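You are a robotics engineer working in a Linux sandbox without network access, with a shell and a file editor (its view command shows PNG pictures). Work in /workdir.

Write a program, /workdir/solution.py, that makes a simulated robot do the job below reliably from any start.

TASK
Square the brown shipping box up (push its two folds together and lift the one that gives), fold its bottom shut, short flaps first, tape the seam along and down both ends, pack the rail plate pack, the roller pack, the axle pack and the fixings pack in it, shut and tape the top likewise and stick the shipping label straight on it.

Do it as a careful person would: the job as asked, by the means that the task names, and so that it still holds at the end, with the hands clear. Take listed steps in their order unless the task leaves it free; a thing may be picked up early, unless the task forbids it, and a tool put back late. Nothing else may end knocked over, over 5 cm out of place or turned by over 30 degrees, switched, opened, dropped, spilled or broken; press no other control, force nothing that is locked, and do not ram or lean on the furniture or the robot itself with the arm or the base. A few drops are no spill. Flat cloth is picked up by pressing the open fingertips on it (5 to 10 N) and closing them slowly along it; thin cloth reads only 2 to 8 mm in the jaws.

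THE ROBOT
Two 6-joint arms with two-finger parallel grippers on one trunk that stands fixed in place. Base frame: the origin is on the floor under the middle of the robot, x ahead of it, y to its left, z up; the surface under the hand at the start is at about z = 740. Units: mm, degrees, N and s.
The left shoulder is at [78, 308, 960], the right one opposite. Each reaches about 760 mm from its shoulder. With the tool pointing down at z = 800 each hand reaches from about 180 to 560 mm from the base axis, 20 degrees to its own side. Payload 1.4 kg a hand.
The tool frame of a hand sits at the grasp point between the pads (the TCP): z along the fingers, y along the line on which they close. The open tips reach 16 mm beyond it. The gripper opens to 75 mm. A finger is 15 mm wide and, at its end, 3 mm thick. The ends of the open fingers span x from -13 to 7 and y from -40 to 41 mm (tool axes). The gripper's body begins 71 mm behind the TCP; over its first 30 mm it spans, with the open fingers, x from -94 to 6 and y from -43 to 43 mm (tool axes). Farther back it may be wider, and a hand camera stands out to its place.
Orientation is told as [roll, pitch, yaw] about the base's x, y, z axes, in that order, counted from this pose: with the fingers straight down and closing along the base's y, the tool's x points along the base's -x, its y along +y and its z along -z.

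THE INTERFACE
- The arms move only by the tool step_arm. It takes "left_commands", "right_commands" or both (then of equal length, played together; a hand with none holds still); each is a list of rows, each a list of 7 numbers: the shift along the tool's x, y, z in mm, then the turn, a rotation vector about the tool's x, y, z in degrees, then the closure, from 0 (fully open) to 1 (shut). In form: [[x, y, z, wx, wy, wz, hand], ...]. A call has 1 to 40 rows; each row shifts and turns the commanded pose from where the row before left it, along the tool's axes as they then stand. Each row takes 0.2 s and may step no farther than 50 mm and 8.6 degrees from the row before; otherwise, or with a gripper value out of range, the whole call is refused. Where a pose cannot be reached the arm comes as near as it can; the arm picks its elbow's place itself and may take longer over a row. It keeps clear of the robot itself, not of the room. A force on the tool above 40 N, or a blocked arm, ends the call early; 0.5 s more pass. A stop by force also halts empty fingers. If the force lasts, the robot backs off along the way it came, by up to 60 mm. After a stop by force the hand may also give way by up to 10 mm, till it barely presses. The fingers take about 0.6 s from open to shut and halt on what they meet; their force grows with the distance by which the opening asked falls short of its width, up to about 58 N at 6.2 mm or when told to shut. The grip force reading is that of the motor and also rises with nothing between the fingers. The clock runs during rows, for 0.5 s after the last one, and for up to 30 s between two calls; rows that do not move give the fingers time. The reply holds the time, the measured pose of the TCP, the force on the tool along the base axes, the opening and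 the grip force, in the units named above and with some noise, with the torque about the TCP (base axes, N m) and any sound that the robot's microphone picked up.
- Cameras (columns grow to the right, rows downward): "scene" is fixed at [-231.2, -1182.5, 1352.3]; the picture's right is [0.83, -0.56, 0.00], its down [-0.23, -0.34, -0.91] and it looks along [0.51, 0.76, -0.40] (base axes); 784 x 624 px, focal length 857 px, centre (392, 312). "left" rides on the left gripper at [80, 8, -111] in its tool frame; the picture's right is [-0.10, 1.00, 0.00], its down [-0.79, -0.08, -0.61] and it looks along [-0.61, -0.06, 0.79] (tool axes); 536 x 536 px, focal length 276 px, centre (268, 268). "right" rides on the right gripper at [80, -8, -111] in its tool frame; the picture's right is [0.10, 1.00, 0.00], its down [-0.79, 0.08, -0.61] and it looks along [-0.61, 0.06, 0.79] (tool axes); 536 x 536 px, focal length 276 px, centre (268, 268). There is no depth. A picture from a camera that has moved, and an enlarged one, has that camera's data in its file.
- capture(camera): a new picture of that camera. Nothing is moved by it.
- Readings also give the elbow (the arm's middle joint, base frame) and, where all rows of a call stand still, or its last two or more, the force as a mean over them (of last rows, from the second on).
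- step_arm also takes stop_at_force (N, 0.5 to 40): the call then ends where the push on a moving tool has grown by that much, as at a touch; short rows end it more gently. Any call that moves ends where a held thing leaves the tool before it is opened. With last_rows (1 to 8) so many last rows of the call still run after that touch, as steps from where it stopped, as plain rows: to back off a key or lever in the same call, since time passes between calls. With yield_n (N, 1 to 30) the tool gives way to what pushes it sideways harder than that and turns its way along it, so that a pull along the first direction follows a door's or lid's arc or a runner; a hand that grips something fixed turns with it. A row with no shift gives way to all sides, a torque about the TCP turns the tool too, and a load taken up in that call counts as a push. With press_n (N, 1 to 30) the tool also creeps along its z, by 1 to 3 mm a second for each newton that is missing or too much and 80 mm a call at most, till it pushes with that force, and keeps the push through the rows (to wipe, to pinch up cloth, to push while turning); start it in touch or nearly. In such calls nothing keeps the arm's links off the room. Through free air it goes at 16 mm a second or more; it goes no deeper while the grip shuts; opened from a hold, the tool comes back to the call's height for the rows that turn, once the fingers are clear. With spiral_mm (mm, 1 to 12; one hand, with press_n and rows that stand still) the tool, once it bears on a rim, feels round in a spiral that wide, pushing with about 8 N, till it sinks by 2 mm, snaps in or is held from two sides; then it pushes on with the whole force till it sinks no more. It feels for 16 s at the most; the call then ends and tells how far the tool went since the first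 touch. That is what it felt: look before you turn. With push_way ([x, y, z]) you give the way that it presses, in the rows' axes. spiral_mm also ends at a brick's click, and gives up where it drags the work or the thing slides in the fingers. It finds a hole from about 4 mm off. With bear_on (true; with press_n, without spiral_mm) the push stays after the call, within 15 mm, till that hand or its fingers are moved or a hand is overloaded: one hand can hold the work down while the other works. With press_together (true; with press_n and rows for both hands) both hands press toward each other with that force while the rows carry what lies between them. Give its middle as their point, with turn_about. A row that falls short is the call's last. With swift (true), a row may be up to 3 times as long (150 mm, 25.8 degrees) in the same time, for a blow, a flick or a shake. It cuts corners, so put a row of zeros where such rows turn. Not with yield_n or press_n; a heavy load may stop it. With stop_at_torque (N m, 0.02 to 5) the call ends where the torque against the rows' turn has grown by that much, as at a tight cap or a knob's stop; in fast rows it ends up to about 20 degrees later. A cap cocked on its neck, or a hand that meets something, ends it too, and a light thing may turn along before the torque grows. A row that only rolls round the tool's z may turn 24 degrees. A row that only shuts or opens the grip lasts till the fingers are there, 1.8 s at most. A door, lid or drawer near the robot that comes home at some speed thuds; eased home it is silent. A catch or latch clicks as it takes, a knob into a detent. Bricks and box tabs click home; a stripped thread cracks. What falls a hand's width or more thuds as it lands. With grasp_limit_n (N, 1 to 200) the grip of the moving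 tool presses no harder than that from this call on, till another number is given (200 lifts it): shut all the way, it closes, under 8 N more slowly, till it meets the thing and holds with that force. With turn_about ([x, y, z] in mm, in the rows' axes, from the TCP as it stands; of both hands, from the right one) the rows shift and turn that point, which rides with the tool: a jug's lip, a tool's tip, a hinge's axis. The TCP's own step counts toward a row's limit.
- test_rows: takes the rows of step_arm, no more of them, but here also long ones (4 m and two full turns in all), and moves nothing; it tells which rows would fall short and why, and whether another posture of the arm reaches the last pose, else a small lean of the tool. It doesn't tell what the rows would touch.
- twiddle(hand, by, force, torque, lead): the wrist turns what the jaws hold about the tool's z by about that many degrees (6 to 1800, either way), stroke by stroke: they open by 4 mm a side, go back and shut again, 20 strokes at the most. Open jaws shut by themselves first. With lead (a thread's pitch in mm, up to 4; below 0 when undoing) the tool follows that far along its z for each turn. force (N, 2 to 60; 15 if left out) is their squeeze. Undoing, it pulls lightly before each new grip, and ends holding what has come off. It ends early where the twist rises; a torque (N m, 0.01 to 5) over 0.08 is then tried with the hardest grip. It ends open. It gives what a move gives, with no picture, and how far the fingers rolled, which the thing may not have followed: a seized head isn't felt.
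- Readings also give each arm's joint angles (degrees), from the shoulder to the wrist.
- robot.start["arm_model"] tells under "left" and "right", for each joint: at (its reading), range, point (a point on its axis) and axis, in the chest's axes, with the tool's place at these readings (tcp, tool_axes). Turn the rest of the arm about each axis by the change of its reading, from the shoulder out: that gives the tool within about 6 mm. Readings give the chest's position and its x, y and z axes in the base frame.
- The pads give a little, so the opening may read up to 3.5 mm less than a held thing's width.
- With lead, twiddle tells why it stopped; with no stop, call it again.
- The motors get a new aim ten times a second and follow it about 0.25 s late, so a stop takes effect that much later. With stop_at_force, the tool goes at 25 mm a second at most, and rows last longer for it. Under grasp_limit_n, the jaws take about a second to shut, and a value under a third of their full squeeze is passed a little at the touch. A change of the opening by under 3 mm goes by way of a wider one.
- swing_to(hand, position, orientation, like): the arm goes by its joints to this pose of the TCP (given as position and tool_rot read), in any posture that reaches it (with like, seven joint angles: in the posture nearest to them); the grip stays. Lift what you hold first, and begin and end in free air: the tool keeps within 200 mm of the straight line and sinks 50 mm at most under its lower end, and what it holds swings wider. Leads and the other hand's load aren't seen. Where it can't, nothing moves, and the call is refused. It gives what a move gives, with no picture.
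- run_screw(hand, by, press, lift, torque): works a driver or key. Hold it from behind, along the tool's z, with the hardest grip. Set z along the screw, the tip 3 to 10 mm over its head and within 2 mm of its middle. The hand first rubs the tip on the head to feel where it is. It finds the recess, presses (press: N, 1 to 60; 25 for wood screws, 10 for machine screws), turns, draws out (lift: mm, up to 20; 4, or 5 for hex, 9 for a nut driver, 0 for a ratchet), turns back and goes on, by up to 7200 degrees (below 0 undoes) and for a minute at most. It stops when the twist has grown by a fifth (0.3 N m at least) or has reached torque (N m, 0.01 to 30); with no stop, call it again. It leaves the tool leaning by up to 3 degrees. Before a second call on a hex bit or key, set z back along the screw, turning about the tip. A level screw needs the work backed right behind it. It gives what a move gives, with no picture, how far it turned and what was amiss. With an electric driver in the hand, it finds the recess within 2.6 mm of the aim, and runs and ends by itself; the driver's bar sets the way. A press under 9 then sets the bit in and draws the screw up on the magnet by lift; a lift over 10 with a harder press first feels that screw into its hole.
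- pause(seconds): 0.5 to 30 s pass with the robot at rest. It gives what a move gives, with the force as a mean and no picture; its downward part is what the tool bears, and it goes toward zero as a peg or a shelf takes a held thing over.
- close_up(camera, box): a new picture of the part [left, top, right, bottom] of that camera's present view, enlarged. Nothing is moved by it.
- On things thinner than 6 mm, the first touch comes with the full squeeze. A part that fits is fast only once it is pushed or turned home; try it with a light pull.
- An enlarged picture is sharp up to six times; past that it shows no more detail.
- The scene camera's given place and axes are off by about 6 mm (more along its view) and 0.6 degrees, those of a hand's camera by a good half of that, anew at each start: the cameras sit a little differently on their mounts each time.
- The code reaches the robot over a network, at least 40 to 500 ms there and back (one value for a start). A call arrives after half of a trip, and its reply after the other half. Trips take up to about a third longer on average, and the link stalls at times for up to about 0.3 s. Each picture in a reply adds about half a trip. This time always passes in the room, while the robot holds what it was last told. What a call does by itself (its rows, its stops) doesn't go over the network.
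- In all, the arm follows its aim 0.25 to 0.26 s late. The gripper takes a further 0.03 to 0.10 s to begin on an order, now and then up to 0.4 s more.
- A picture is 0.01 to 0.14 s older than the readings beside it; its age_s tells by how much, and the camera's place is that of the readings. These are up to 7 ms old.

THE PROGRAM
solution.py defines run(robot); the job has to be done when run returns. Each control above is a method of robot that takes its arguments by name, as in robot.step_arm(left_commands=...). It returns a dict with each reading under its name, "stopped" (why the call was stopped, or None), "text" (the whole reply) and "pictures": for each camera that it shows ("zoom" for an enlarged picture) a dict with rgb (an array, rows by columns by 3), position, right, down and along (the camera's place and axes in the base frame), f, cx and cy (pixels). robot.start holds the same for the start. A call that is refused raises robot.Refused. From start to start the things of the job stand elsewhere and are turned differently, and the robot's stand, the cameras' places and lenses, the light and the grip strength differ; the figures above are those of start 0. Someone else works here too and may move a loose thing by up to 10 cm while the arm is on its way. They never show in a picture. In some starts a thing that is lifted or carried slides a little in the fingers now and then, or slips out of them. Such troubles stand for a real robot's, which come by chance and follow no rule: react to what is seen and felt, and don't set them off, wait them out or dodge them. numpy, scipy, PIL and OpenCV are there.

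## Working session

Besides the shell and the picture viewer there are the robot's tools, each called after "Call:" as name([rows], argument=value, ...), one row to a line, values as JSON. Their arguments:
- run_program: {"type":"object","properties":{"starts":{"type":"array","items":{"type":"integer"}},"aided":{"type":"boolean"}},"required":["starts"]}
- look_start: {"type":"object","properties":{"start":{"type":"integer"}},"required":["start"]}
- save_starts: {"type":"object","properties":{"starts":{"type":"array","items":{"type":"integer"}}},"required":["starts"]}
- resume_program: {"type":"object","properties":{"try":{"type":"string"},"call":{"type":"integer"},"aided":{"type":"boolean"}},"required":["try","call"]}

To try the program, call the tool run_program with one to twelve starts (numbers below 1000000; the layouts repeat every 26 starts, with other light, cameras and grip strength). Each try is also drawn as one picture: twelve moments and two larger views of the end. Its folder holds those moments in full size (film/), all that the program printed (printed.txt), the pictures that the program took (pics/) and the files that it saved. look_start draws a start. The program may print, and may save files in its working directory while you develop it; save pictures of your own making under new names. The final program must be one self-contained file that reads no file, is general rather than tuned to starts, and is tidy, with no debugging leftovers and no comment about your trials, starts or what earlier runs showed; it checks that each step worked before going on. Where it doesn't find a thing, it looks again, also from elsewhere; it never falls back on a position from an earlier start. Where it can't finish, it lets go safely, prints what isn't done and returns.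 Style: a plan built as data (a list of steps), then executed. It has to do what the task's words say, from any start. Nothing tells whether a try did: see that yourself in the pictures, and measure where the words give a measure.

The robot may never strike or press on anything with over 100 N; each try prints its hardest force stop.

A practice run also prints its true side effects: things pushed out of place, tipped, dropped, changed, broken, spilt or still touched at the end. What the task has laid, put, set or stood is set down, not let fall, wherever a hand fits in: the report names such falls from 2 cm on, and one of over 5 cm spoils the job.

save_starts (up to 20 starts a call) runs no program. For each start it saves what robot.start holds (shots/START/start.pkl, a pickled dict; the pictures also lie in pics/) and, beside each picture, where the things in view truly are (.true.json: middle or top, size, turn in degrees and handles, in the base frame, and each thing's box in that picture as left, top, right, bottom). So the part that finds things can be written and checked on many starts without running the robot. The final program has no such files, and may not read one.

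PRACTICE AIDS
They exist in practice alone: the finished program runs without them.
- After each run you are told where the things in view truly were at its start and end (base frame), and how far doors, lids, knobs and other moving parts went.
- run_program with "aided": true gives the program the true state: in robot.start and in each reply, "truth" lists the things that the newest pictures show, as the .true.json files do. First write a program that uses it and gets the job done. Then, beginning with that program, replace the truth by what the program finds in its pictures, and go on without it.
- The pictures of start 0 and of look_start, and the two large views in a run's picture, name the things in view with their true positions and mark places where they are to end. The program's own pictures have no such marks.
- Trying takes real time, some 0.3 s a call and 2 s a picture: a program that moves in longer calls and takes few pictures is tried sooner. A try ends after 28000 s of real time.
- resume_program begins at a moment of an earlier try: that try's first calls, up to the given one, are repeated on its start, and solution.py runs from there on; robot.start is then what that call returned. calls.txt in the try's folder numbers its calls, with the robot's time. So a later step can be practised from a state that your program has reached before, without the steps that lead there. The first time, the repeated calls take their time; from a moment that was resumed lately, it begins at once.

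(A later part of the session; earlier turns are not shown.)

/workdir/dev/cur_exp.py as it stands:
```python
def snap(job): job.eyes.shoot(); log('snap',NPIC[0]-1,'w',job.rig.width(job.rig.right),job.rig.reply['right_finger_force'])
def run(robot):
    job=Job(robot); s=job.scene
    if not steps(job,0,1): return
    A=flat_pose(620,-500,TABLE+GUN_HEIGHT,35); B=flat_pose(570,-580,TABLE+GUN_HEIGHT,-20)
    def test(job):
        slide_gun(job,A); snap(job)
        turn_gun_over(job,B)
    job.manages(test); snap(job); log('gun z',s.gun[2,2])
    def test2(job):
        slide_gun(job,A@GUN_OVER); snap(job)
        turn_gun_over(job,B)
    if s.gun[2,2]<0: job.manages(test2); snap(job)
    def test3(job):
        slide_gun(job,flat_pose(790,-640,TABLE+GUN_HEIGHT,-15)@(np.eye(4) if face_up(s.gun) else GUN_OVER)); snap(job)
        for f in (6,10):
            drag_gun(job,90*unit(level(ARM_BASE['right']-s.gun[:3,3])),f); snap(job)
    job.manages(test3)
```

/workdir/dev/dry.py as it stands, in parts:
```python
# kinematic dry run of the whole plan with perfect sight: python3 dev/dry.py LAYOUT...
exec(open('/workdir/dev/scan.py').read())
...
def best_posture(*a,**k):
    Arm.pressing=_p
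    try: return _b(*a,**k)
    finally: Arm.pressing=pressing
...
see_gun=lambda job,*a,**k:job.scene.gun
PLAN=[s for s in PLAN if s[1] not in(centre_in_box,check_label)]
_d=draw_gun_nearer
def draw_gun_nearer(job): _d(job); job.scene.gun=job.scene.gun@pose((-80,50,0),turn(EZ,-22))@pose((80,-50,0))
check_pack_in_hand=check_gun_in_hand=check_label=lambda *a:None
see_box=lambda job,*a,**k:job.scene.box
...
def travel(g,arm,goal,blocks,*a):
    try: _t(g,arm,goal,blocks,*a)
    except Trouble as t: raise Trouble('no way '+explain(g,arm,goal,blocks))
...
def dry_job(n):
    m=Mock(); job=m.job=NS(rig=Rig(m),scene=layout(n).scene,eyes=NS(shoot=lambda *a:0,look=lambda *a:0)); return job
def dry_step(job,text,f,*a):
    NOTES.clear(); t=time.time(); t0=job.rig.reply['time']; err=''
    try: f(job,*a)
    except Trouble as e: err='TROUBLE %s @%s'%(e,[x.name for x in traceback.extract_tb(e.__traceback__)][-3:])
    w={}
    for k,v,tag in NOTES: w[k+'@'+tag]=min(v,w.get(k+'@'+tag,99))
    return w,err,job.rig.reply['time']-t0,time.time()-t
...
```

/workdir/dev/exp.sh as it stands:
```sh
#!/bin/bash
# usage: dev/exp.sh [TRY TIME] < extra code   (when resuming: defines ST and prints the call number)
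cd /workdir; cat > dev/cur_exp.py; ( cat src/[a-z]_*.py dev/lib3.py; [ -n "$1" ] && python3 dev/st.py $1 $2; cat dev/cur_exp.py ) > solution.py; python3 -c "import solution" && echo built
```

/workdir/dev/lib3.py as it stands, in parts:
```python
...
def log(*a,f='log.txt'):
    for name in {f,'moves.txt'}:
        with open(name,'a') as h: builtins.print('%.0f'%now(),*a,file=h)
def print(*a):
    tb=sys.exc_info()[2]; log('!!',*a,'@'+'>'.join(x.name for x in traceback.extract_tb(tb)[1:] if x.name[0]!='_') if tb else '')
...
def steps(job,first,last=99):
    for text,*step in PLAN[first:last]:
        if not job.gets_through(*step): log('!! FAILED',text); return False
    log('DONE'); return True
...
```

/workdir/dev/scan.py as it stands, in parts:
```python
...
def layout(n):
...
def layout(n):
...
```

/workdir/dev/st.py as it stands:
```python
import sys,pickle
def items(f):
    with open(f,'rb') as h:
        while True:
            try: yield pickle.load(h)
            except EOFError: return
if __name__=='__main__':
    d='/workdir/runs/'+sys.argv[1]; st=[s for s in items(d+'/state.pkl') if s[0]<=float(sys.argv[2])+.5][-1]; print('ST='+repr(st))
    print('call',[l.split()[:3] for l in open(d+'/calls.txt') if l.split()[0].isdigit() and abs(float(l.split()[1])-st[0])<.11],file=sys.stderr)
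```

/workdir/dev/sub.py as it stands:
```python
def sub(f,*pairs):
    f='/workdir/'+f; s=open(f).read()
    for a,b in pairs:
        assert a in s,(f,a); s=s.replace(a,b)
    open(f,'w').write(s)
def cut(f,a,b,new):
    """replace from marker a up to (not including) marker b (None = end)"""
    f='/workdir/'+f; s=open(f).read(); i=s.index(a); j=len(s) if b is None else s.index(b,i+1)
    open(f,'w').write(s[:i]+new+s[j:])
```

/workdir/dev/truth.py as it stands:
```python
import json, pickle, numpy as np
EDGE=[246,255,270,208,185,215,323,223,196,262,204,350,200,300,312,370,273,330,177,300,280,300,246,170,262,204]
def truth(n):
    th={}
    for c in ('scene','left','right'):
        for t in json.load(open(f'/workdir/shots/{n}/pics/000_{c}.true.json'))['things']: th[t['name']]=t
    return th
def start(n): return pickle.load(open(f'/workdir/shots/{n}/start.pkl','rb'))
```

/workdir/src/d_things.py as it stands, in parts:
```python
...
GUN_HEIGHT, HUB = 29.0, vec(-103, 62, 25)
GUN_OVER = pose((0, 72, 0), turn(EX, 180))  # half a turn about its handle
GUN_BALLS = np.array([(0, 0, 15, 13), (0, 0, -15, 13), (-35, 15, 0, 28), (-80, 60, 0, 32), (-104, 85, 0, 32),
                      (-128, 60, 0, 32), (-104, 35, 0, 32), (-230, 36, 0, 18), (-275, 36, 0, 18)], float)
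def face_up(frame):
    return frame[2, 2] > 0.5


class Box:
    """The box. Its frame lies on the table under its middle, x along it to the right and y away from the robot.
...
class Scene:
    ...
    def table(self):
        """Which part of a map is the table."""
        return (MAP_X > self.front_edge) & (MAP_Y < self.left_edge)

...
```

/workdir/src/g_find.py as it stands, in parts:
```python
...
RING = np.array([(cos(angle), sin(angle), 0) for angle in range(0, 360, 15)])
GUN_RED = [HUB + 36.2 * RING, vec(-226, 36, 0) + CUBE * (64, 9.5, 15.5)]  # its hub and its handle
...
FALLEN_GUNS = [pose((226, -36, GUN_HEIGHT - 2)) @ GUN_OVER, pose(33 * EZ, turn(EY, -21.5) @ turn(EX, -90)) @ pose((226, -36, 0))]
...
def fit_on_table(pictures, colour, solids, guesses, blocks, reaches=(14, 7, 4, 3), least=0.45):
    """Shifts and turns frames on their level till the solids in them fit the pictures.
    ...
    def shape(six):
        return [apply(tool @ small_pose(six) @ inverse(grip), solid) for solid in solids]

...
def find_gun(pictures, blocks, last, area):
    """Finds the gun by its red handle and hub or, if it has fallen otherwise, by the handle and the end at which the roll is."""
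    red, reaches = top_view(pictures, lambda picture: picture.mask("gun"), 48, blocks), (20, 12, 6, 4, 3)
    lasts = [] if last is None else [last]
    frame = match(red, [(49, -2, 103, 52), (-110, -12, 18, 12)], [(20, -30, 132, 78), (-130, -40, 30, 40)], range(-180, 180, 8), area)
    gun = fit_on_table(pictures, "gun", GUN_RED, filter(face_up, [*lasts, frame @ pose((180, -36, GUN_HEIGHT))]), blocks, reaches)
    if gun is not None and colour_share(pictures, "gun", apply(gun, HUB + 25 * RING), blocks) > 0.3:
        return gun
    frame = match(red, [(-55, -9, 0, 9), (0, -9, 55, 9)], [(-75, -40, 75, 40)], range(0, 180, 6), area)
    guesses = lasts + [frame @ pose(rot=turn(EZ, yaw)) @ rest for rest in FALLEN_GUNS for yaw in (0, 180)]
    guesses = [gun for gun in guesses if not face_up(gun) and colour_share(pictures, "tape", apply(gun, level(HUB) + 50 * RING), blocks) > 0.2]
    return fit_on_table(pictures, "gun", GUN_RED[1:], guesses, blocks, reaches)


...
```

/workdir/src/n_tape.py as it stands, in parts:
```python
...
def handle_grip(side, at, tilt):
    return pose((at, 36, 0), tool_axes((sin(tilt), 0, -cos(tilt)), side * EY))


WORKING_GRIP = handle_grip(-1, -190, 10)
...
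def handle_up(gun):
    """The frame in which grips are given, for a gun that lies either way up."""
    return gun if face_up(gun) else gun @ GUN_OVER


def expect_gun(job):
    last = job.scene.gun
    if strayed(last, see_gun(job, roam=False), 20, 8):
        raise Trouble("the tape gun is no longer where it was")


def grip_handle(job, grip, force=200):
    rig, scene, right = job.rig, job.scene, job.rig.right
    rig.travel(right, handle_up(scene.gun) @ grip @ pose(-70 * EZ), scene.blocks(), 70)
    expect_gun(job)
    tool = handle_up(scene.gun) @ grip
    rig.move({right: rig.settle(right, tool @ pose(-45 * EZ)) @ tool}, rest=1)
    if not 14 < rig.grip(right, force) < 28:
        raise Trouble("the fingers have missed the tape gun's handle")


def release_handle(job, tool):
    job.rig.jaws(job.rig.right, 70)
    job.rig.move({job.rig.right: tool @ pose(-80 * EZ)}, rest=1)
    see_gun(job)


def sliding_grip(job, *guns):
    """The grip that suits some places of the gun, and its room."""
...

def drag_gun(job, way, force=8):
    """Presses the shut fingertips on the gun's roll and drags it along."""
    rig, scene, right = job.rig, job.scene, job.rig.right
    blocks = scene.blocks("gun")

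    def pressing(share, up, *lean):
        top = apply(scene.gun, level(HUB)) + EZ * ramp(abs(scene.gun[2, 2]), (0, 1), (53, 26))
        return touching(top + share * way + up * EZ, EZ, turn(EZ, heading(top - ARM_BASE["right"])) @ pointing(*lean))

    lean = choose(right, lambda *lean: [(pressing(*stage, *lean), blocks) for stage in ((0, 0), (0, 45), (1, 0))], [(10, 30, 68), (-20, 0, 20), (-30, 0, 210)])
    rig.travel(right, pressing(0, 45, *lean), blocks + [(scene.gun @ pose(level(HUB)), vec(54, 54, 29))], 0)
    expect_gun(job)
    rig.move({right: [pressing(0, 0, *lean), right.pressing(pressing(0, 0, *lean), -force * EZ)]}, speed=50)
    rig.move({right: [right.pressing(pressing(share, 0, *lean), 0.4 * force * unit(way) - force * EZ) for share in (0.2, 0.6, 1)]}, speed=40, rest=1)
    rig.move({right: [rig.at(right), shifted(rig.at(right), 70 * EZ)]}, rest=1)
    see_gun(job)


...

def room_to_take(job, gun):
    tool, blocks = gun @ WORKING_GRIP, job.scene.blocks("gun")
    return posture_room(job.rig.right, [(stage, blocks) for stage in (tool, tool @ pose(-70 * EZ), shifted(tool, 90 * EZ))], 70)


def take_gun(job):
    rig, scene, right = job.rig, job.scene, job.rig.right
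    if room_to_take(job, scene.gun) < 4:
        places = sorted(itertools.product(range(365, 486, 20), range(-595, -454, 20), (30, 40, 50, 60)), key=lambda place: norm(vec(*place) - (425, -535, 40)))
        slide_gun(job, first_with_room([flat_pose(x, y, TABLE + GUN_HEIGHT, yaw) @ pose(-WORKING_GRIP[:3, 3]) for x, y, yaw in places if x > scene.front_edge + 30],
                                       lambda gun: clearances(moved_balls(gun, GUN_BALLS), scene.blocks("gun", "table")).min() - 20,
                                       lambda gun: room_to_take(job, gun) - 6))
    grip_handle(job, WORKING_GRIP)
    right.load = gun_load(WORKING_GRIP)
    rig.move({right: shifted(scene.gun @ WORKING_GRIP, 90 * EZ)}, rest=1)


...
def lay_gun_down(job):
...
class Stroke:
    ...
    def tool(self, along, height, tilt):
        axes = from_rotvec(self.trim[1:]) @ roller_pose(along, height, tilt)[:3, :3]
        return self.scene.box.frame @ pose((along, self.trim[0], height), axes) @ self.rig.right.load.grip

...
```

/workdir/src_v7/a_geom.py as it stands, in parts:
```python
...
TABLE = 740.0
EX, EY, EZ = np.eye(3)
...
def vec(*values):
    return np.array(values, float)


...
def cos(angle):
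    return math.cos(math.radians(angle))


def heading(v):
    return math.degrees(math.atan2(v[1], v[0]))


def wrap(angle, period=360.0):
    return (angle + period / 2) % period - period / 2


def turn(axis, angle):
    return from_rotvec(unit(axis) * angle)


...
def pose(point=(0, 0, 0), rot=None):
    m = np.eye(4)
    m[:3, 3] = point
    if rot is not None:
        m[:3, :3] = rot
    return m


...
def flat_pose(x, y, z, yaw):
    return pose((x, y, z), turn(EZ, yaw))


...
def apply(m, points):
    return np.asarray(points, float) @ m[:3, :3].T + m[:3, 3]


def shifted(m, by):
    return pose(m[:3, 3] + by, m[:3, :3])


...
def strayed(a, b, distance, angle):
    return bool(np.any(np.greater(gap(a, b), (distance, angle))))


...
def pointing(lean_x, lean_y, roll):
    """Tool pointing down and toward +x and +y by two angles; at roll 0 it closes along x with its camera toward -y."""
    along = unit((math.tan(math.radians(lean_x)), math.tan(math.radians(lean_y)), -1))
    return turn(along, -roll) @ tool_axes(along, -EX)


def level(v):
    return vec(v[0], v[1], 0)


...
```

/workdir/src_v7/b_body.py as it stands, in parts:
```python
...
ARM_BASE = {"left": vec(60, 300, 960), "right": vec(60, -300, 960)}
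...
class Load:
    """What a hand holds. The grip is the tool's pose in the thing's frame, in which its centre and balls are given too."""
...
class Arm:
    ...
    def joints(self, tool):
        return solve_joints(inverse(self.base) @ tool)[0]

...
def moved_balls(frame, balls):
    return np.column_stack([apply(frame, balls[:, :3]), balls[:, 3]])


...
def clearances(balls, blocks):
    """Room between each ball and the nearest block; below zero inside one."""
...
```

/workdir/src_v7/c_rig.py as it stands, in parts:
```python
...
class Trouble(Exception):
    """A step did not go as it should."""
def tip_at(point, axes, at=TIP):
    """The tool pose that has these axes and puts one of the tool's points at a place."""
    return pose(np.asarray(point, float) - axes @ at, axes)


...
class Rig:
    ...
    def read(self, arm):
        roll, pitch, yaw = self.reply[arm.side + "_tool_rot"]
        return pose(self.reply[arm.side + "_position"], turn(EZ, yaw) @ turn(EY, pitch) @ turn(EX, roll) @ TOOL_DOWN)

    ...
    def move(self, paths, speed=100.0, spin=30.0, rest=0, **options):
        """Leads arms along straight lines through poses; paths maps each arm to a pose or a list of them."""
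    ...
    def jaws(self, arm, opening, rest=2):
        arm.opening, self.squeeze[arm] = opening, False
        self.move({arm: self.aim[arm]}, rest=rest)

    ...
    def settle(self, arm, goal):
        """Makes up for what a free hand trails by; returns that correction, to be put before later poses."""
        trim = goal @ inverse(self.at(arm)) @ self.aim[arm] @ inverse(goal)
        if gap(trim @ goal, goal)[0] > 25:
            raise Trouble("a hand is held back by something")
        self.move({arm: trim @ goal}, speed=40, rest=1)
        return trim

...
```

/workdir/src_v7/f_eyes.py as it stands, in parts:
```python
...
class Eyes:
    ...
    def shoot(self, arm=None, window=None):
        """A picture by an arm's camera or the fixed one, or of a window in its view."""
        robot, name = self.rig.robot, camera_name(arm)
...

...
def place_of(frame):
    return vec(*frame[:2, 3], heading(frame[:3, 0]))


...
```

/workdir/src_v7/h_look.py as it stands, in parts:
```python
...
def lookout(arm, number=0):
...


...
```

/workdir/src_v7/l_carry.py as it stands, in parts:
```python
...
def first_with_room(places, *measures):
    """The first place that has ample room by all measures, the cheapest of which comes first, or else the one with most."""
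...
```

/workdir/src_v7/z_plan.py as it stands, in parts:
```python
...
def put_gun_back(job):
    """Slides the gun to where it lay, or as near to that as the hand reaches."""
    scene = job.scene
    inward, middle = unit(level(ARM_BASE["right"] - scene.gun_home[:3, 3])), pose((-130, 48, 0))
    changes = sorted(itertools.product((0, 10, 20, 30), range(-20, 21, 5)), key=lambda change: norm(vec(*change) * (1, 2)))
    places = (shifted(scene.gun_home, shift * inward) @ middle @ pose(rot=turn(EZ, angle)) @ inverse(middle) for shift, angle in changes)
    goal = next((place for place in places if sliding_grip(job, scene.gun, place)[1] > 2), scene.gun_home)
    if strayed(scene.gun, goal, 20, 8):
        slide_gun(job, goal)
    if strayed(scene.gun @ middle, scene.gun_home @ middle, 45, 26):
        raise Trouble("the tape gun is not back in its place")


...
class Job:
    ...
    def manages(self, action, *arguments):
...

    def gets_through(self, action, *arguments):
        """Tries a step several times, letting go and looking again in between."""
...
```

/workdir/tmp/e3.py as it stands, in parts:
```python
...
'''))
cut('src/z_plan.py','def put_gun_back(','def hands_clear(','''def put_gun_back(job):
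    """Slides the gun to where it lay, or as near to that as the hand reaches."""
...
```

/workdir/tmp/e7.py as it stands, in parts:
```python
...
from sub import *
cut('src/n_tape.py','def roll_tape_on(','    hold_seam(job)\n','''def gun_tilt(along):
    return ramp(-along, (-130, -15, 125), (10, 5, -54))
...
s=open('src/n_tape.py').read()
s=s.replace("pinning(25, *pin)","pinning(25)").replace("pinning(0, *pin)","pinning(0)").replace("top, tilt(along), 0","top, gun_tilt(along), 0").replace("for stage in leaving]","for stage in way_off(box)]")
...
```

```bash
cd /workdir && cat > tmp/p1.py <<'EOF'
exec(open('dev/sub.py').read())
cut('src/n_tape.py','def expect_gun','def grip_handle','''def expect_gun(job):
    scene, last = job.scene, job.scene.gun
    gun = fit_on_table([job.eyes.shoot(job.rig.right)], "gun", GUN_RED[not face_up(last):], [last], scene.blocks("gun", "table"))
    scene.gun = see_gun(job, roam=False) if gun is None else gun
    if strayed(last, scene.gun, 20, 8):
        raise Trouble("the tape gun is no longer where it was")


''')
cut('src/n_tape.py','def drag_gun','def room_to_take','''def nudge_gun(job, ways):
    """Pushes the gun with the shut fingertips, along the first of some ways that the hand can follow."""
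    rig, scene, right = job.rig, job.scene, job.rig.right
    blocks, gun = scene.blocks("gun"), moved_balls(scene.gun, GUN_BALLS - (0, 0, 0, 8))

    def pushing(point, *lean):
        return tip_at(point, turn(EZ, heading(point - ARM_BASE["right"])) @ pointing(*lean))

    for way in ways:
        lean, room = best_posture(right, lambda *lean: [(pushing(way[-1], *lean), blocks), (pushing(way[0], *lean), blocks, gun),
                                                        (pushing(way[0] + 70 * EZ, *lean), scene.blocks())], [(-10, 25, 65), (-25, 0, 25), (-25, 90, 205)], tries=50)
        if room > 0:
            rig.travel(right, pushing(way[0] + 70 * EZ, *lean), scene.blocks(), 0)
            rig.move({right: [pushing(point, *lean) for point in (*way, way[-2], way[-2] + 70 * EZ)]}, speed=50, rest=1)
            rig.travel(right, lookout(right), blocks)
            return see_gun(job, [job.eyes.shoot(arm) for arm in (None, right)])
    raise Trouble("the tape gun is out of reach")


def topple_gun(job):
    """Lays a gun that has landed on its edge back on its plate."""
    nudge_gun(job, [[apply(job.scene.gun, level(HUB) + out * EZ) + 35 * EZ for out in (65, -10, -40)]])


def swing_handle_in(job):
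    """Pushes the gun round by its handle or its nose, so that the handle comes toward the robot."""
    gun, pivot = job.scene.gun, apply(job.scene.gun, (-120, 52, 0))
    away = wrap(heading(gun[:3, 0]) - heading(pivot - ARM_BASE["right"]))
    handle, nose = apply(gun, [(-255, 36, 0), (-4, 3, 0)]) - pivot - 8 * EZ
    nudge_gun(job, [[pivot + turn(EZ, -np.sign(away) * angle) @ spoke for angle in np.linspace(-18, min(most, abs(away)), 7)]
                    for most in (55, 35, 18) for spoke in (handle, nose)])


def slide_gun(job, goal):
    """Slides and turns the gun on the table."""
    rig, scene, right = job.rig, job.scene, job.rig.right
    for _ in range(5):
        if sliding_grip(job, scene.gun)[1] > -4:
            break
        swing_handle_in(job)
    grip, room = sliding_grip(job, scene.gun, goal)
    if room < -8:
        raise Trouble("the tape gun is out of reach")
    grip_handle(job, grip)
    scene.gun, tool = goal, handle_up(goal) @ grip
    rig.move({right: tool}, rest=2)
    rig.settle(right, tool)
    release_handle(job, tool)


def room_for_gun(scene, gun):
    return clearances(moved_balls(gun, GUN_BALLS), scene.blocks("gun", "table")).min() - 20


def turn_gun_over(job):
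    """Lifts the gun by the very end of its handle, so loosely that it swings down, and lays it down the other way up."""
    rig, scene, right = job.rig, job.scene, job.rig.right
    start, end, grip = flat_pose(585, 107, 0, 65), flat_pose(582, 13, 0, 10), handle_grip(-1, -270, 0)
    lane = first_with_room([flat_pose(*ARM_BASE["right"][:2], TABLE + GUN_HEIGHT, yaw) for yaw in (-30, -36, -42)],
                           lambda lane: room_for_gun(scene, lane @ start))
    slide_gun(job, lane @ start @ GUN_OVER)
    grip_handle(job, grip, 12)
    tool, scene.gun = handle_up(scene.gun) @ grip, lane @ end

    def lifting(share):
        return pose(tool[:3, 3] + share * (270 * EZ + 70 * tool[:3, 0]), turn(lane[:3, 1], -15 * share ** 3) @ tool[:3, :3])

    def laying(angle, up=0):
        held = apply(scene.gun @ pose(rot=turn(EY, angle)), grip[:3, 3]) + (up - 20 * (1 - cos(angle))) * EZ
        return pose(held, (scene.gun @ handle_grip(1, 0, 0.6 * angle))[:3, :3])

    rig.move({right: [lifting(share) for share in (0.4, 0.7, 1)]}, rest=3)
    rig.move({right: laying(85, 45)}, rest=2)
    rig.move({right: [laying(angle) for angle in range(80, -1, -10)]}, rest=1)
    release_handle(job, laying(0))


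def right_gun(job):
    """Lays a gun that has fallen the right way up."""
    if abs(job.scene.gun[2, 2]) < 0.5:
        topple_gun(job)
    if job.scene.gun[2, 2] < -0.5:
        turn_gun_over(job)
    if not face_up(job.scene.gun):
        raise Trouble("the tape gun does not lie on its plate")


''')
sub('src/n_tape.py',('''    if room_to_take(job, scene.gun) < 4:
''','''    right_gun(job)
    if room_to_take(job, scene.gun) < 4:
'''),('''lambda gun: clearances(moved_balls(gun, GUN_BALLS), scene.blocks("gun", "table")).min() - 20,
                                       lambda gun: room_to_take''','lambda gun: room_for_gun(scene, gun), lambda gun: room_to_take'))
sub('src/z_plan.py',('''    scene = job.scene
    inward,''','''    scene = job.scene
    right_gun(job)
    inward,'''))
sub('src/g_find.py',('apply(gun, level(HUB) + 50 * RING), blocks) > 0.2]','apply(gun, level(HUB) + 47 * RING[2:11]), blocks) > 0.25]'))
sub('dev/dry.py',('''_d=draw_gun_nearer
def draw_gun_nearer(job): _d(job); job.scene.gun=job.scene.gun@pose((-80,50,0),turn(EZ,-22))@pose((80,-50,0))''','''_d=swing_handle_in
def swing_handle_in(job): _d(job); print('  swing'); job.scene.gun=job.scene.gun@pose((-100,50,0),turn(EZ,-25))@pose((100,-50,0))'''))
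EOF
python3 tmp/p1.py; cat > tmp/h4.py <<'EOF'
import sys; sys.argv=['x']
exec(open('dev/dry.py').read())
# which far guns can be swung in?
for n in (2,17):
  for place in ((683,-438,96),(651,-383,110),(740,-420,100),(600,-600,170),(600,-750,-110),(760,-330,100)):
    job=dry_job(n); s=job.scene; s.box=Box(flat_pose(max(380,s.front_edge+100),-150,TABLE,-57),1); s.gun=flat_pose(*place[:2],769,place[2]); out=[]; t=time.time()
    if room_for_gun(s,s.gun)<-25: continue
    _n=nudge_gun
    def nudge_gun(job,ways):
        used=[]
        def it():
            for w in ways: used.append(w); yield w
        _n(job,it()); w=used[-1]; pv=apply(s.gun,(-120,52,0)); a=wrap(heading(w[-1]-pv)-heading(w[0]-pv)); a-=np.sign(a)*15; out.append('%s%d'%('nh'[len(used)%2],a))
        s.gun=pose(pv,turn(EZ,a))@pose(-pv)@s.gun
    swing_handle_in=_d
    w,err,st,ct=dry_step(job,'',take_gun); nudge_gun=_n
    print(n,place,out,w,err,'%d+%d s'%(st,ct),flush=True)
EOF
python3 tmp/h4.py
```

```text
Traceback (most recent call last):
  File "/workdir/tmp/h4.py", line 16, in <module>
    w,err,st,ct=dry_step(job,'',take_gun); nudge_gun=_n
                ~~~~~~~~^^^^^^^^^^^^^^^^^
  File "<string>", line 78, in dry_step
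  File "<string>", line 2033, in take_gun
  File "<string>", line 1979, in slide_gun
  File "<string>", line 1913, in grip_handle
  File "<string>", line 1906, in expect_gun
  File "<string>", line 98, in strayed
  File "<string>", line 94, in gap
TypeError: 'bool' object is not subscriptable
```

```bash
cd /workdir && sed -i 's/^check_pack_in_hand=check_gun_in_hand=/expect_gun=check_pack_in_hand=check_gun_in_hand=/' dev/dry.py && python3 tmp/h4.py
```

```text
2 (683, -438, 96) ['n-58', 'h-57'] {'hit-r@nudge_gun': -43}  56+2 s
2 (651, -383, 110) ['n-58', 'h-57'] {'hit-r@nudge_gun': -37}  56+2 s
2 (740, -420, 100) ['n-20'] {'hit-r@nudge_gun': -36} TROUBLE the tape gun is out of reach @['swing_handle_in', 'nudge_gun', 'nudge_gun'] 13+4 s
2 (600, -600, 170) ['n58', 'n38'] {'hit-r@nudge_gun': -15} TROUBLE the tape gun is out of reach @['swing_handle_in', 'nudge_gun', 'nudge_gun'] 30+4 s
2 (600, -750, -110) ['n21', 'h57'] {'hit-r@slide_gun': -9}  58+3 s
17 (683, -438, 96) ['n-58', 'h-57'] {'hit-r@nudge_gun': -43}  56+2 s
17 (651, -383, 110) ['n-58', 'h-57'] {'hit-r@nudge_gun': -21}  55+2 s
17 (740, -420, 100) ['n-20'] {'hit-r@nudge_gun': -41} TROUBLE the tape gun is out of reach @['swing_handle_in', 'nudge_gun', 'nudge_gun'] 14+4 s
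17 (600, -600, 170) ['n58', 'n38'] {'hit-r@nudge_gun': -15} TROUBLE the tape gun is out of reach @['swing_handle_in', 'nudge_gun', 'nudge_gun'] 30+4 s
17 (600, -750, -110) ['n21', 'h57'] {'hit-r@slide_gun': -9}  58+3 s
17 (760, -330, 100) ['n-20'] {'hit-r@nudge_gun': -41} TROUBLE the tape gun is out of reach @['swing_handle_in', 'nudge_gun', 'nudge_gun'] 14+4 s
```

```bash
cd /workdir && cat > tmp/p2.py <<'EOF'
exec(open('dev/sub.py').read())
cut('src/n_tape.py','def nudge_gun','def slide_gun','''def nudge_gun(job, ways):
    """Pushes the gun with the shut fingertips in the first way that is within reach; a way is a point of the gun and its poses."""
    rig, scene, right = job.rig, job.scene, job.rig.right

    def pushing(gun, up, *lean):
        tip = apply(gun, point) + up * EZ
        return tip_at(tip, turn(EZ, heading(tip - ARM_BASE["right"])) @ pointing(*lean))

    for point, guns in ways:
        stages = [(guns[-1], 0, scene.blocks("gun") + [(guns[-1] @ pose(level(HUB)), vec(46, 46, 25))]), (guns[0], 0, scene.blocks()), (guns[0], 70, scene.blocks())]
        lean, room = best_posture(right, lambda *lean: [(pushing(gun, up, *lean), blocks) for gun, up, blocks in stages],
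                                  [(-10, 25, 65), (-25, 0, 25), (-25, 90, 205)], tries=50)
        if room > 0:
            rig.travel(right, pushing(guns[0], 70, *lean), scene.blocks(), 0)
            scene.gun = guns[-1]
            rig.move({right: [pushing(gun, -6, *lean) for gun in (*guns, guns[-2])] + [pushing(guns[-2], 70, *lean)]}, speed=50, rest=1)
            rig.travel(right, lookout(right), scene.blocks())
            return see_gun(job, [job.eyes.shoot(arm) for arm in (None, right)])
    raise Trouble("the tape gun is out of reach")


def topple_gun(job):
    """Lays a gun that has landed on its edge back on its plate."""
    gun = job.scene.gun
    nudge_gun(job, [(HUB + 40 * gun[2, :3], [gun @ pose(out * EZ) for out in (40, -35, -65)])])


def swing_handle_in(job):
    """Pushes the gun round by its handle or its nose, so that the handle comes toward the robot."""
    gun, pivot = job.scene.gun, apply(job.scene.gun, (-120, 52, 0))
    away = wrap(heading(gun[:3, 0]) - heading(pivot - ARM_BASE["right"]))
    nudge_gun(job, [(point, [pose(pivot, turn(EZ, -np.sign(away) * angle)) @ shifted(gun, -pivot) for angle in np.linspace(-20, min(most, abs(away)), 7)])
                    for most in (50, 30, 12) for point in ((-255, 36, 0), (-4, 3, 0))])


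''')
EOF
python3 tmp/p2.py; python3 - <<'EOF'
s=open('/workdir/tmp/h4.py').read()
i=s.index("        _n(job,it())"); j=s.index("    swing_handle_in=_d")
s=s[:i]+"        g=s.gun; _n(job,it()); out.append('%s%d'%('nh'[len(used)%2],wrap(place_of(s.gun)[2]-place_of(g)[2])))\n"+s[j:]
open('/workdir/tmp/h4.py','w').write(s)
EOF
python3 tmp/h4.py
```

```text
2 (683, -438, 96) ['n-50', 'h-50'] {'hit-r@nudge_gun': -33}  58+1 s
2 (651, -383, 110) ['n-50', 'h-50'] {'hit-r@nudge_gun': -14}  58+1 s
2 (740, -420, 100) ['n-30'] {'hit-r@nudge_gun': -27, 'load-r@nudge_gun': -1} TROUBLE the tape gun is out of reach @['swing_handle_in', 'nudge_gun', 'nudge_gun'] 15+2 s
2 (600, -600, 170) ['n50', 'n30', 'n12', 'h50'] {'hit-r@slide_gun': -23}  90+4 s
2 (600, -750, -110) ['h50'] {'hit-r@nudge_gun': -18, 'hit-r@slide_gun': -23}  45+1 s
17 (683, -438, 96) ['n-50', 'h-50'] {'hit-r@nudge_gun': -31}  57+1 s
17 (651, -383, 110) ['n-50', 'h-50'] {'hit-r@nudge_gun': -31}  60+1 s
17 (740, -420, 100) ['n-30'] {'hit-r@nudge_gun': -27} TROUBLE the tape gun is out of reach @['swing_handle_in', 'nudge_gun', 'nudge_gun'] 15+2 s
17 (600, -600, 170) ['n50', 'n30', 'n12', 'h50'] {'hit-r@slide_gun': -23}  90+4 s
17 (600, -750, -110) ['h50'] {'hit-r@nudge_gun': -18, 'hit-r@slide_gun': -23}  45+1 s
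17 (760, -330, 100) [] {} TROUBLE the tape gun is out of reach @['swing_handle_in', 'nudge_gun', 'nudge_gun'] 0+1 s
```

```bash
cd /workdir && cat > tmp/e2.py <<'EOF'
def snap(job): job.eyes.shoot(); log('snap',NPIC[0]-1)
def run(robot):
    job=Job(robot); s=job.scene; g=job.rig; R=g.right
    if not steps(job,0,1): return
    def far(job):
        slide_gun(job,flat_pose(510,-400,TABLE+GUN_HEIGHT,85) if room_for_gun(s,flat_pose(510,-400,TABLE+GUN_HEIGHT,85))>-15 else flat_pose(520,-470,TABLE+GUN_HEIGHT,62))
        gun=s.gun
        nudge_gun(job,[((-125,112,0),[gun@pose(-d*EY) for d in (-30,50,100,140)])])
    def back(job):
        take_gun(job); lay_gun_down(job)
    def edge(job):
        take_gun(job)
        G=flat_pose(560,-560,TABLE,62)@FALLEN_GUNS[1]
        if G[0,2]>0: G=flat_pose(560,-560,TABLE,242)@FALLEN_GUNS[1]
        g.travel(R,shifted(G@WORKING_GRIP,60*EZ),s.blocks('gun'))
        g.move({R:shifted(G@WORKING_GRIP,14*EZ)},rest=2); R.load=Load(); g.jaws(R,45); g.move({R:shifted(G@WORKING_GRIP@pose(-70*EZ),25*EZ)},rest=1); s.gun=G
        g.travel(R,lookout(R),s.blocks()); s.gun=s.gun_home; see_gun(job); log('gun z',s.gun[2,2])
    job.manages(far); snap(job)
    job.gets_through(back)
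    job.manages(edge); snap(job)
    job.gets_through(back); snap(job)
    job.manages(turn_gun_over); log('gun z',s.gun[2,2])
    job.gets_through(put_gun_back)
EOF
cat > tmp/h5.py <<'EOF'
exec(open('dev/scan.py').read())
j=layout(4); R=j.rig.right
for x,y,yaw in itertools.product((520,560,620,680),(-560,),(42,62,82)):
    G=flat_pose(x,y,TABLE,yaw)@FALLEN_GUNS[1]
    T=shifted(G@WORKING_GRIP,14*EZ); b,sp=R.shape(T,45); print(x,y,yaw,G[0,2].round(1),R.joints(T).round(),round(sp),clearances(b,j.scene.blocks('gun')).min().round(),clearances(b,j.scene.blocks('gun')).argmin())
EOF
python3 tmp/h5.py
```

```text
520 -560 42 -0.7 [ -27.   78.  113. -103.  -12.  110.] -15 -17.0 24
520 -560 62 -0.9 [ -36.   78.  111. -102.   17.  112.] -14 -17.0 24
520 -560 82 -1.0 [-42.  79. 103. -96.  44. 114.] -8 -17.0 24
560 -560 42 -0.7 [-24.  79. 103. -95. -14. 110.] -7 -17.0 24
560 -560 62 -0.9 [-32.  79. 103. -94.  14. 112.] -6 -17.0 24
560 -560 82 -1.0 [-39.  81.  95. -89.  40. 113.] -1 -17.0 24
620 -560 42 -0.7 [-21.  83.  87. -83. -17. 110.] 5 -17.0 24
620 -560 62 -0.9 [-28.  83.  87. -83.  10. 111.] 5 -17.0 24
620 -560 82 -1.0 [-34.  85.  79. -77.  36. 113.] 5 -17.0 24
680 -560 42 -0.7 [-19.  90.  65. -68. -20. 110.] 8 -17.0 24
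680 -560 62 -0.9 [-25.  89.  67. -69.   6. 111.] 7 -17.0 24
680 -560 82 -1.0 [-31.  94.  56. -63.  32. 113.] 5 -17.0 24
```

```bash
cd /workdir && sed -i 's/flat_pose(560,-560/flat_pose(600,-560/g; s/14\*EZ/33*EZ/; s/WORKING_GRIP,60\*EZ/WORKING_GRIP,80*EZ/; s/,25\*EZ)/,60*EZ)/' tmp/e2.py && dev/exp.sh < tmp/e2.py && python3 -m py_compile solution.py
```

```text
built
```

Call:
run_program(starts=[4,2,17], aided=true)

```text
start 4: the program ran to its end; ended at 990 s after 525 calls; force stops 0; side effects: none; picture: runs/065_start4/film.png
truly, at the start (base frame, mm): brown shipping box middle [342.0, -117.0, 742.0], turned -86.0 degrees; rail plate pack middle [355.0, 59.0, 754.0], turned 6.0 degrees; brown shipping box inside top [297.0, -120.0, 828.0], turned -86.0 degrees; roller pack middle [234.0, 142.0, 755.0], turned 167.0 degrees; axle pack middle [237.0, 275.0, 751.0], turned -145.0 degrees; fixings pack middle [346.0, 243.0, 757.0], turned 150.0 degrees; shipping label middle [496.0, 199.0, 815.0], turned -91.0 degrees; label feeder middle [522.0, 198.0, 777.0], turned -91.0 degrees; brown shipping box left wall middle [339.0, -82.0, 749.0], turned to 2.0 degrees (shut 90.0, open 0.0); brown shipping box left bottom flap middle [250.0, -88.0, 749.0], turned to 0.0 degrees (shut 90.0, open 0.0); brown shipping box front bottom flap middle [248.0, -123.0, 742.0], turned to 0.0 degrees (shut 90.0, open 0.0); brown shipping box left top flap middle [429.0, -76.0, 749.0], turned to 0.0 degrees (shut 90.0, open 0.0); brown shipping box front top flap middle [435.0, -111.0, 742.0], turned to 0.0 degrees (shut 90.0, open 0.0); brown shipping box back wall middle [352.0, -287.0, 752.0], turned to 178.0 degrees (shut 90.0, open 0.0); brown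 shipping box back bottom flap middle [258.0, -292.0, 752.0], turned to 0.0 degrees (shut 90.0, open 0.0); brown shipping box back top flap middle [446.0, -281.0, 752.0], turned to 0.0 degrees (shut 90.0, open 0.0)
truly, at the end (base frame, mm): brown shipping box middle [342.0, -117.0, 742.0], turned -86.0 degrees; rail plate pack middle [355.0, 59.0, 754.0], turned 6.0 degrees; brown shipping box inside top [297.0, -120.0, 828.0], turned -86.0 degrees; roller pack middle [234.0, 142.0, 755.0], turned 167.0 degrees; axle pack middle [237.0, 275.0, 751.0], turned -145.0 degrees; fixings pack middle [346.0, 243.0, 757.0], turned 150.0 degrees; shipping label middle [496.0, 199.0, 815.0], turned -91.0 degrees; red tape gun middle [501.0, -565.0, 767.0], turned 34.0 degrees; label feeder middle [522.0, 198.0, 777.0], turned -91.0 degrees; brown shipping box right top flap middle [444.0, -316.0, 745.0], turned to -0.0 degrees (shut 90.0, open 0.0); brown shipping box back top flap middle [446.0, -281.0, 752.0], turned to 0.0 degrees (shut 90.0, open 0.0); brown shipping box back wall middle [352.0, -287.0, 752.0], turned to 178.0 degrees (shut 90.0, open 0.0)
truly, parts that move: brown shipping box left wall turns from 90 (shut) to 0 (open) degrees: 2 at the start, 2 to 2 on the way, 2 at the end; brown shipping box left bottom flap turns from 90 (shut) to 0 (open) degrees: 0 at the start, 0 to 0 on the way, 0 at the end; brown shipping box front bottom flap turns from 90 (shut) to 0 (open) degrees: 0 at the start, 0 to 0 on the way, 0 at the end; brown shipping box left top flap turns from 90 (shut) to 0 (open) degrees: 0 at the start, 0 to 0 on the way, 0 at the end; brown shipping box front top flap turns from 90 (shut) to 0 (open) degrees: 0 at the start, 0 to 0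 on the way, 0 at the end; brown shipping box back wall turns from 90 (shut) to 0 (open) degrees: 178 at the start, 178 to 178 on the way, 178 at the end; brown shipping box back bottom flap turns from 90 (shut) to 0 (open) degrees: 0 at the start, 0 to 0 on the way, 0 at the end; brown shipping box back top flap turns from 90 (shut) to 0 (open) degrees: 0 at the start, 0 to 0 on the way, 0 at the end

start 2: the program ran to its end; ended at 442 s after 251 calls; force stops 0; side effects: none; picture: runs/065_start2/film.png
truly, at the start (base frame, mm): brown shipping box middle [428.0, -150.0, 742.0], turned -75.0 degrees; rail plate pack middle [421.0, 72.0, 754.0], turned 174.0 degrees; brown shipping box inside top [385.0, -162.0, 828.0], turned -75.0 degrees; roller pack middle [397.0, 161.0, 755.0], turned 19.0 degrees; axle pack middle [502.0, 164.0, 751.0], turned 88.0 degrees; fixings pack middle [419.0, 299.0, 757.0], turned 63.0 degrees; shipping label middle [655.0, 160.0, 815.0], turned -70.0 degrees; brown shipping box left bottom flap middle [332.0, -140.0, 749.0], turned to 0.0 degrees (shut 90.0, open 0.0); brown shipping box front bottom flap middle [338.0, -175.0, 742.0], turned to 0.0 degrees (shut 90.0, open 0.0); brown shipping box left wall middle [419.0, -116.0, 749.0], turned to 2.0 degrees (shut 90.0, open 0.0); brown shipping box left top flap middle [506.0, -93.0, 749.0], turned to 0.0 degrees (shut 90.0, open 0.0); brown shipping box front top flap middle [519.0, -126.0, 742.0], turned to 0.0 degrees (shut 90.0, open 0.0); brown shipping box back bottom flap middle [382.0, -339.0, 752.0], turned to 0.0 degrees (shut 90.0, open 0.0); brown shipping box back wall middle [473.0, -314.0, 752.0], turned to 178.0 degrees (shut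 90.0, open 0.0); brown shipping box right bottom flap middle [395.0, -372.0, 745.0], turned to -0.0 degrees (shut 90.0, open 0.0); brown shipping box right wall middle [482.0, -348.0, 745.0], turned to 2.0 degrees (shut 90.0, open 0.0)
truly, at the end (base frame, mm): brown shipping box middle [441.0, -146.0, 742.0], turned -81.0 degrees; rail plate pack middle [421.0, 72.0, 754.0], turned 174.0 degrees; brown shipping box inside top [397.0, -153.0, 828.0], turned -81.0 degrees; roller pack middle [397.0, 161.0, 755.0], turned 19.0 degrees; axle pack middle [502.0, 164.0, 751.0], turned 88.0 degrees; fixings pack middle [419.0, 299.0, 757.0], turned 63.0 degrees; shipping label middle [655.0, 160.0, 815.0], turned -70.0 degrees; brown shipping box right bottom flap middle [383.0, -362.0, 745.0], turned to -0.0 degrees (shut 90.0, open 0.0); brown shipping box back bottom flap middle [374.0, -328.0, 751.0], turned to 0.4 degrees (shut 90.0, open 0.0); brown shipping box right wall middle [472.0, -349.0, 745.0], turned to 2.0 degrees (shut 90.0, open 0.0); brown shipping box back wall middle [467.0, -314.0, 752.0], turned to 178.0 degrees (shut 90.0, open 0.0); brown shipping box right top flap middle [561.0, -335.0, 745.0], turned to 0.0 degrees (shut 90.0, open 0.0)
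truly, parts that move: brown shipping box left bottom flap turns from 90 (shut) to 0 (open) degrees: 0 at the start, 0 to 0 on the way, 0 at the end; brown shipping box front bottom flap turns from 90 (shut) to 0 (open) degrees: 0 at the start, 0 to 0 on the way, 0 at the end; brown shipping box left wall turns from 90 (shut) to 0 (open) degrees: 2 at the start, 2 to 2 on the way, 2 at the end; brown shipping box left top flap turns from 90 (shut) to 0 (open) degrees: 0 at the start, 0 to 0 on the way, 0 at the end; brown shipping box front top flap turns from 90 (shut) to 0 (open) degrees: 0 at the start, 0 to 0 on the way, 0 at the end; brown shipping box back bottom flap turns from 90 (shut) to 0 (open) degrees: 0 at the start, 0 to 0.4 on the way, 0.4 at the end; brown shipping box back wall turns from 90 (shut) to 0 (open) degrees: 178 at the start, 178 to 178 on the way, 178 at the end; brown shipping box right bottom flap turns from 90 (shut) to 0 (open) degrees: -0 at the start, -0 to -0 on the way, -0 at the end

start 17: the program ran to its end; ended at 524 s after 234 calls; force stops 0; side effects: none; picture: runs/065_start17/film.png
truly, at the start (base frame, mm): brown shipping box middle [499.0, -127.0, 742.0], turned -83.0 degrees; rail plate pack middle [566.0, 79.0, 754.0], turned -166.0 degrees; brown shipping box inside top [454.0, -133.0, 828.0], turned -83.0 degrees; roller pack middle [503.0, 189.0, 755.0], turned -130.0 degrees; axle pack middle [515.0, 297.0, 751.0], turned -52.0 degrees; fixings pack middle [619.0, 277.0, 757.0], turned 107.0 degrees; shipping label middle [726.0, 42.0, 815.0], turned -83.0 degrees; brown shipping box left bottom flap middle [405.0, -103.0, 749.0], turned to 0.0 degrees (shut 90.0, open 0.0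); brown shipping box front bottom flap middle [405.0, -138.0, 742.0], turned to 0.0 degrees (shut 90.0, open 0.0); brown shipping box left wall middle [494.0, -93.0, 749.0], turned to 2.0 degrees (shut 90.0, open 0.0); brown shipping box back bottom flap middle [425.0, -307.0, 752.0], turned to 0.0 degrees (shut 90.0, open 0.0); brown shipping box right bottom flap middle [433.0, -342.0, 745.0], turned to -0.0 degrees (shut 90.0, open 0.0); brown shipping box back wall middle [518.0, -296.0, 752.0], turned to 178.0 degrees (shut 90.0, open 0.0); brown shipping box left top flap middle [584.0, -82.0, 749.0], turned to 0.0 degrees (shut 90.0, open 0.0); brown shipping box front top flap middle [592.0, -116.0, 742.0], turned to 0.0 degrees (shut 90.0, open 0.0); brown shipping box right wall middle [523.0, -331.0, 745.0], turned to 2.0 degrees (shut 90.0, open 0.0)
truly, at the end (base frame, mm): brown shipping box middle [497.0, -71.0, 742.0], turned -82.0 degrees; rail plate pack middle [566.0, 85.0, 754.0], turned -170.0 degrees; brown shipping box inside top [453.0, -78.0, 829.0], turned -82.0 degrees; roller pack middle [503.0, 189.0, 755.0], turned -130.0 degrees; axle pack middle [515.0, 297.0, 751.0], turned -52.0 degrees; fixings pack middle [619.0, 277.0, 757.0], turned 107.0 degrees; shipping label middle [726.0, 42.0, 815.0], turned -83.0 degrees; red tape gun middle [462.0, -494.0, 769.0], turned -20.0 degrees; brown shipping box right bottom flap middle [438.0, -287.0, 745.0], turned to -0.0 degrees (shut 90.0, open 0.0); brown shipping box back bottom flap middle [429.0, -253.0, 752.0], turned to 0.0 degrees (shut 90.0, open 0.0); brown shipping box right wall middle [527.0, -274.0, 745.0], turned to 2.0 degrees (shut 90.0, open 0.0); brown shipping box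 back wall middle [522.0, -239.0, 752.0], turned to 178.0 degrees (shut 90.0, open 0.0)
truly, parts that move: brown shipping box left bottom flap turns from 90 (shut) to 0 (open) degrees: 0 at the start, 0 to 0 on the way, 0 at the end; brown shipping box front bottom flap turns from 90 (shut) to 0 (open) degrees: 0 at the start, 0 to 0 on the way, 0 at the end; brown shipping box left wall turns from 90 (shut) to 0 (open) degrees: 2 at the start, 2 to 2 on the way, 2 at the end; brown shipping box back bottom flap turns from 90 (shut) to 0 (open) degrees: 0 at the start, 0 to 0 on the way, 0 at the end; brown shipping box right bottom flap turns from 90 (shut) to 0 (open) degrees: -0 at the start, -0 to -0 on the way, -0 at the end; brown shipping box back wall turns from 90 (shut) to 0 (open) degrees: 178 at the start, 178 to 178 on the way, 178 at the end; brown shipping box left top flap turns from 90 (shut) to 0 (open) degrees: 0 at the start, 0 to 0 on the way, 0 at the end; brown shipping box front top flap turns from 90 (shut) to 0 (open) degrees: 0 at the start, 0 to 0 on the way, 0 at the end
```

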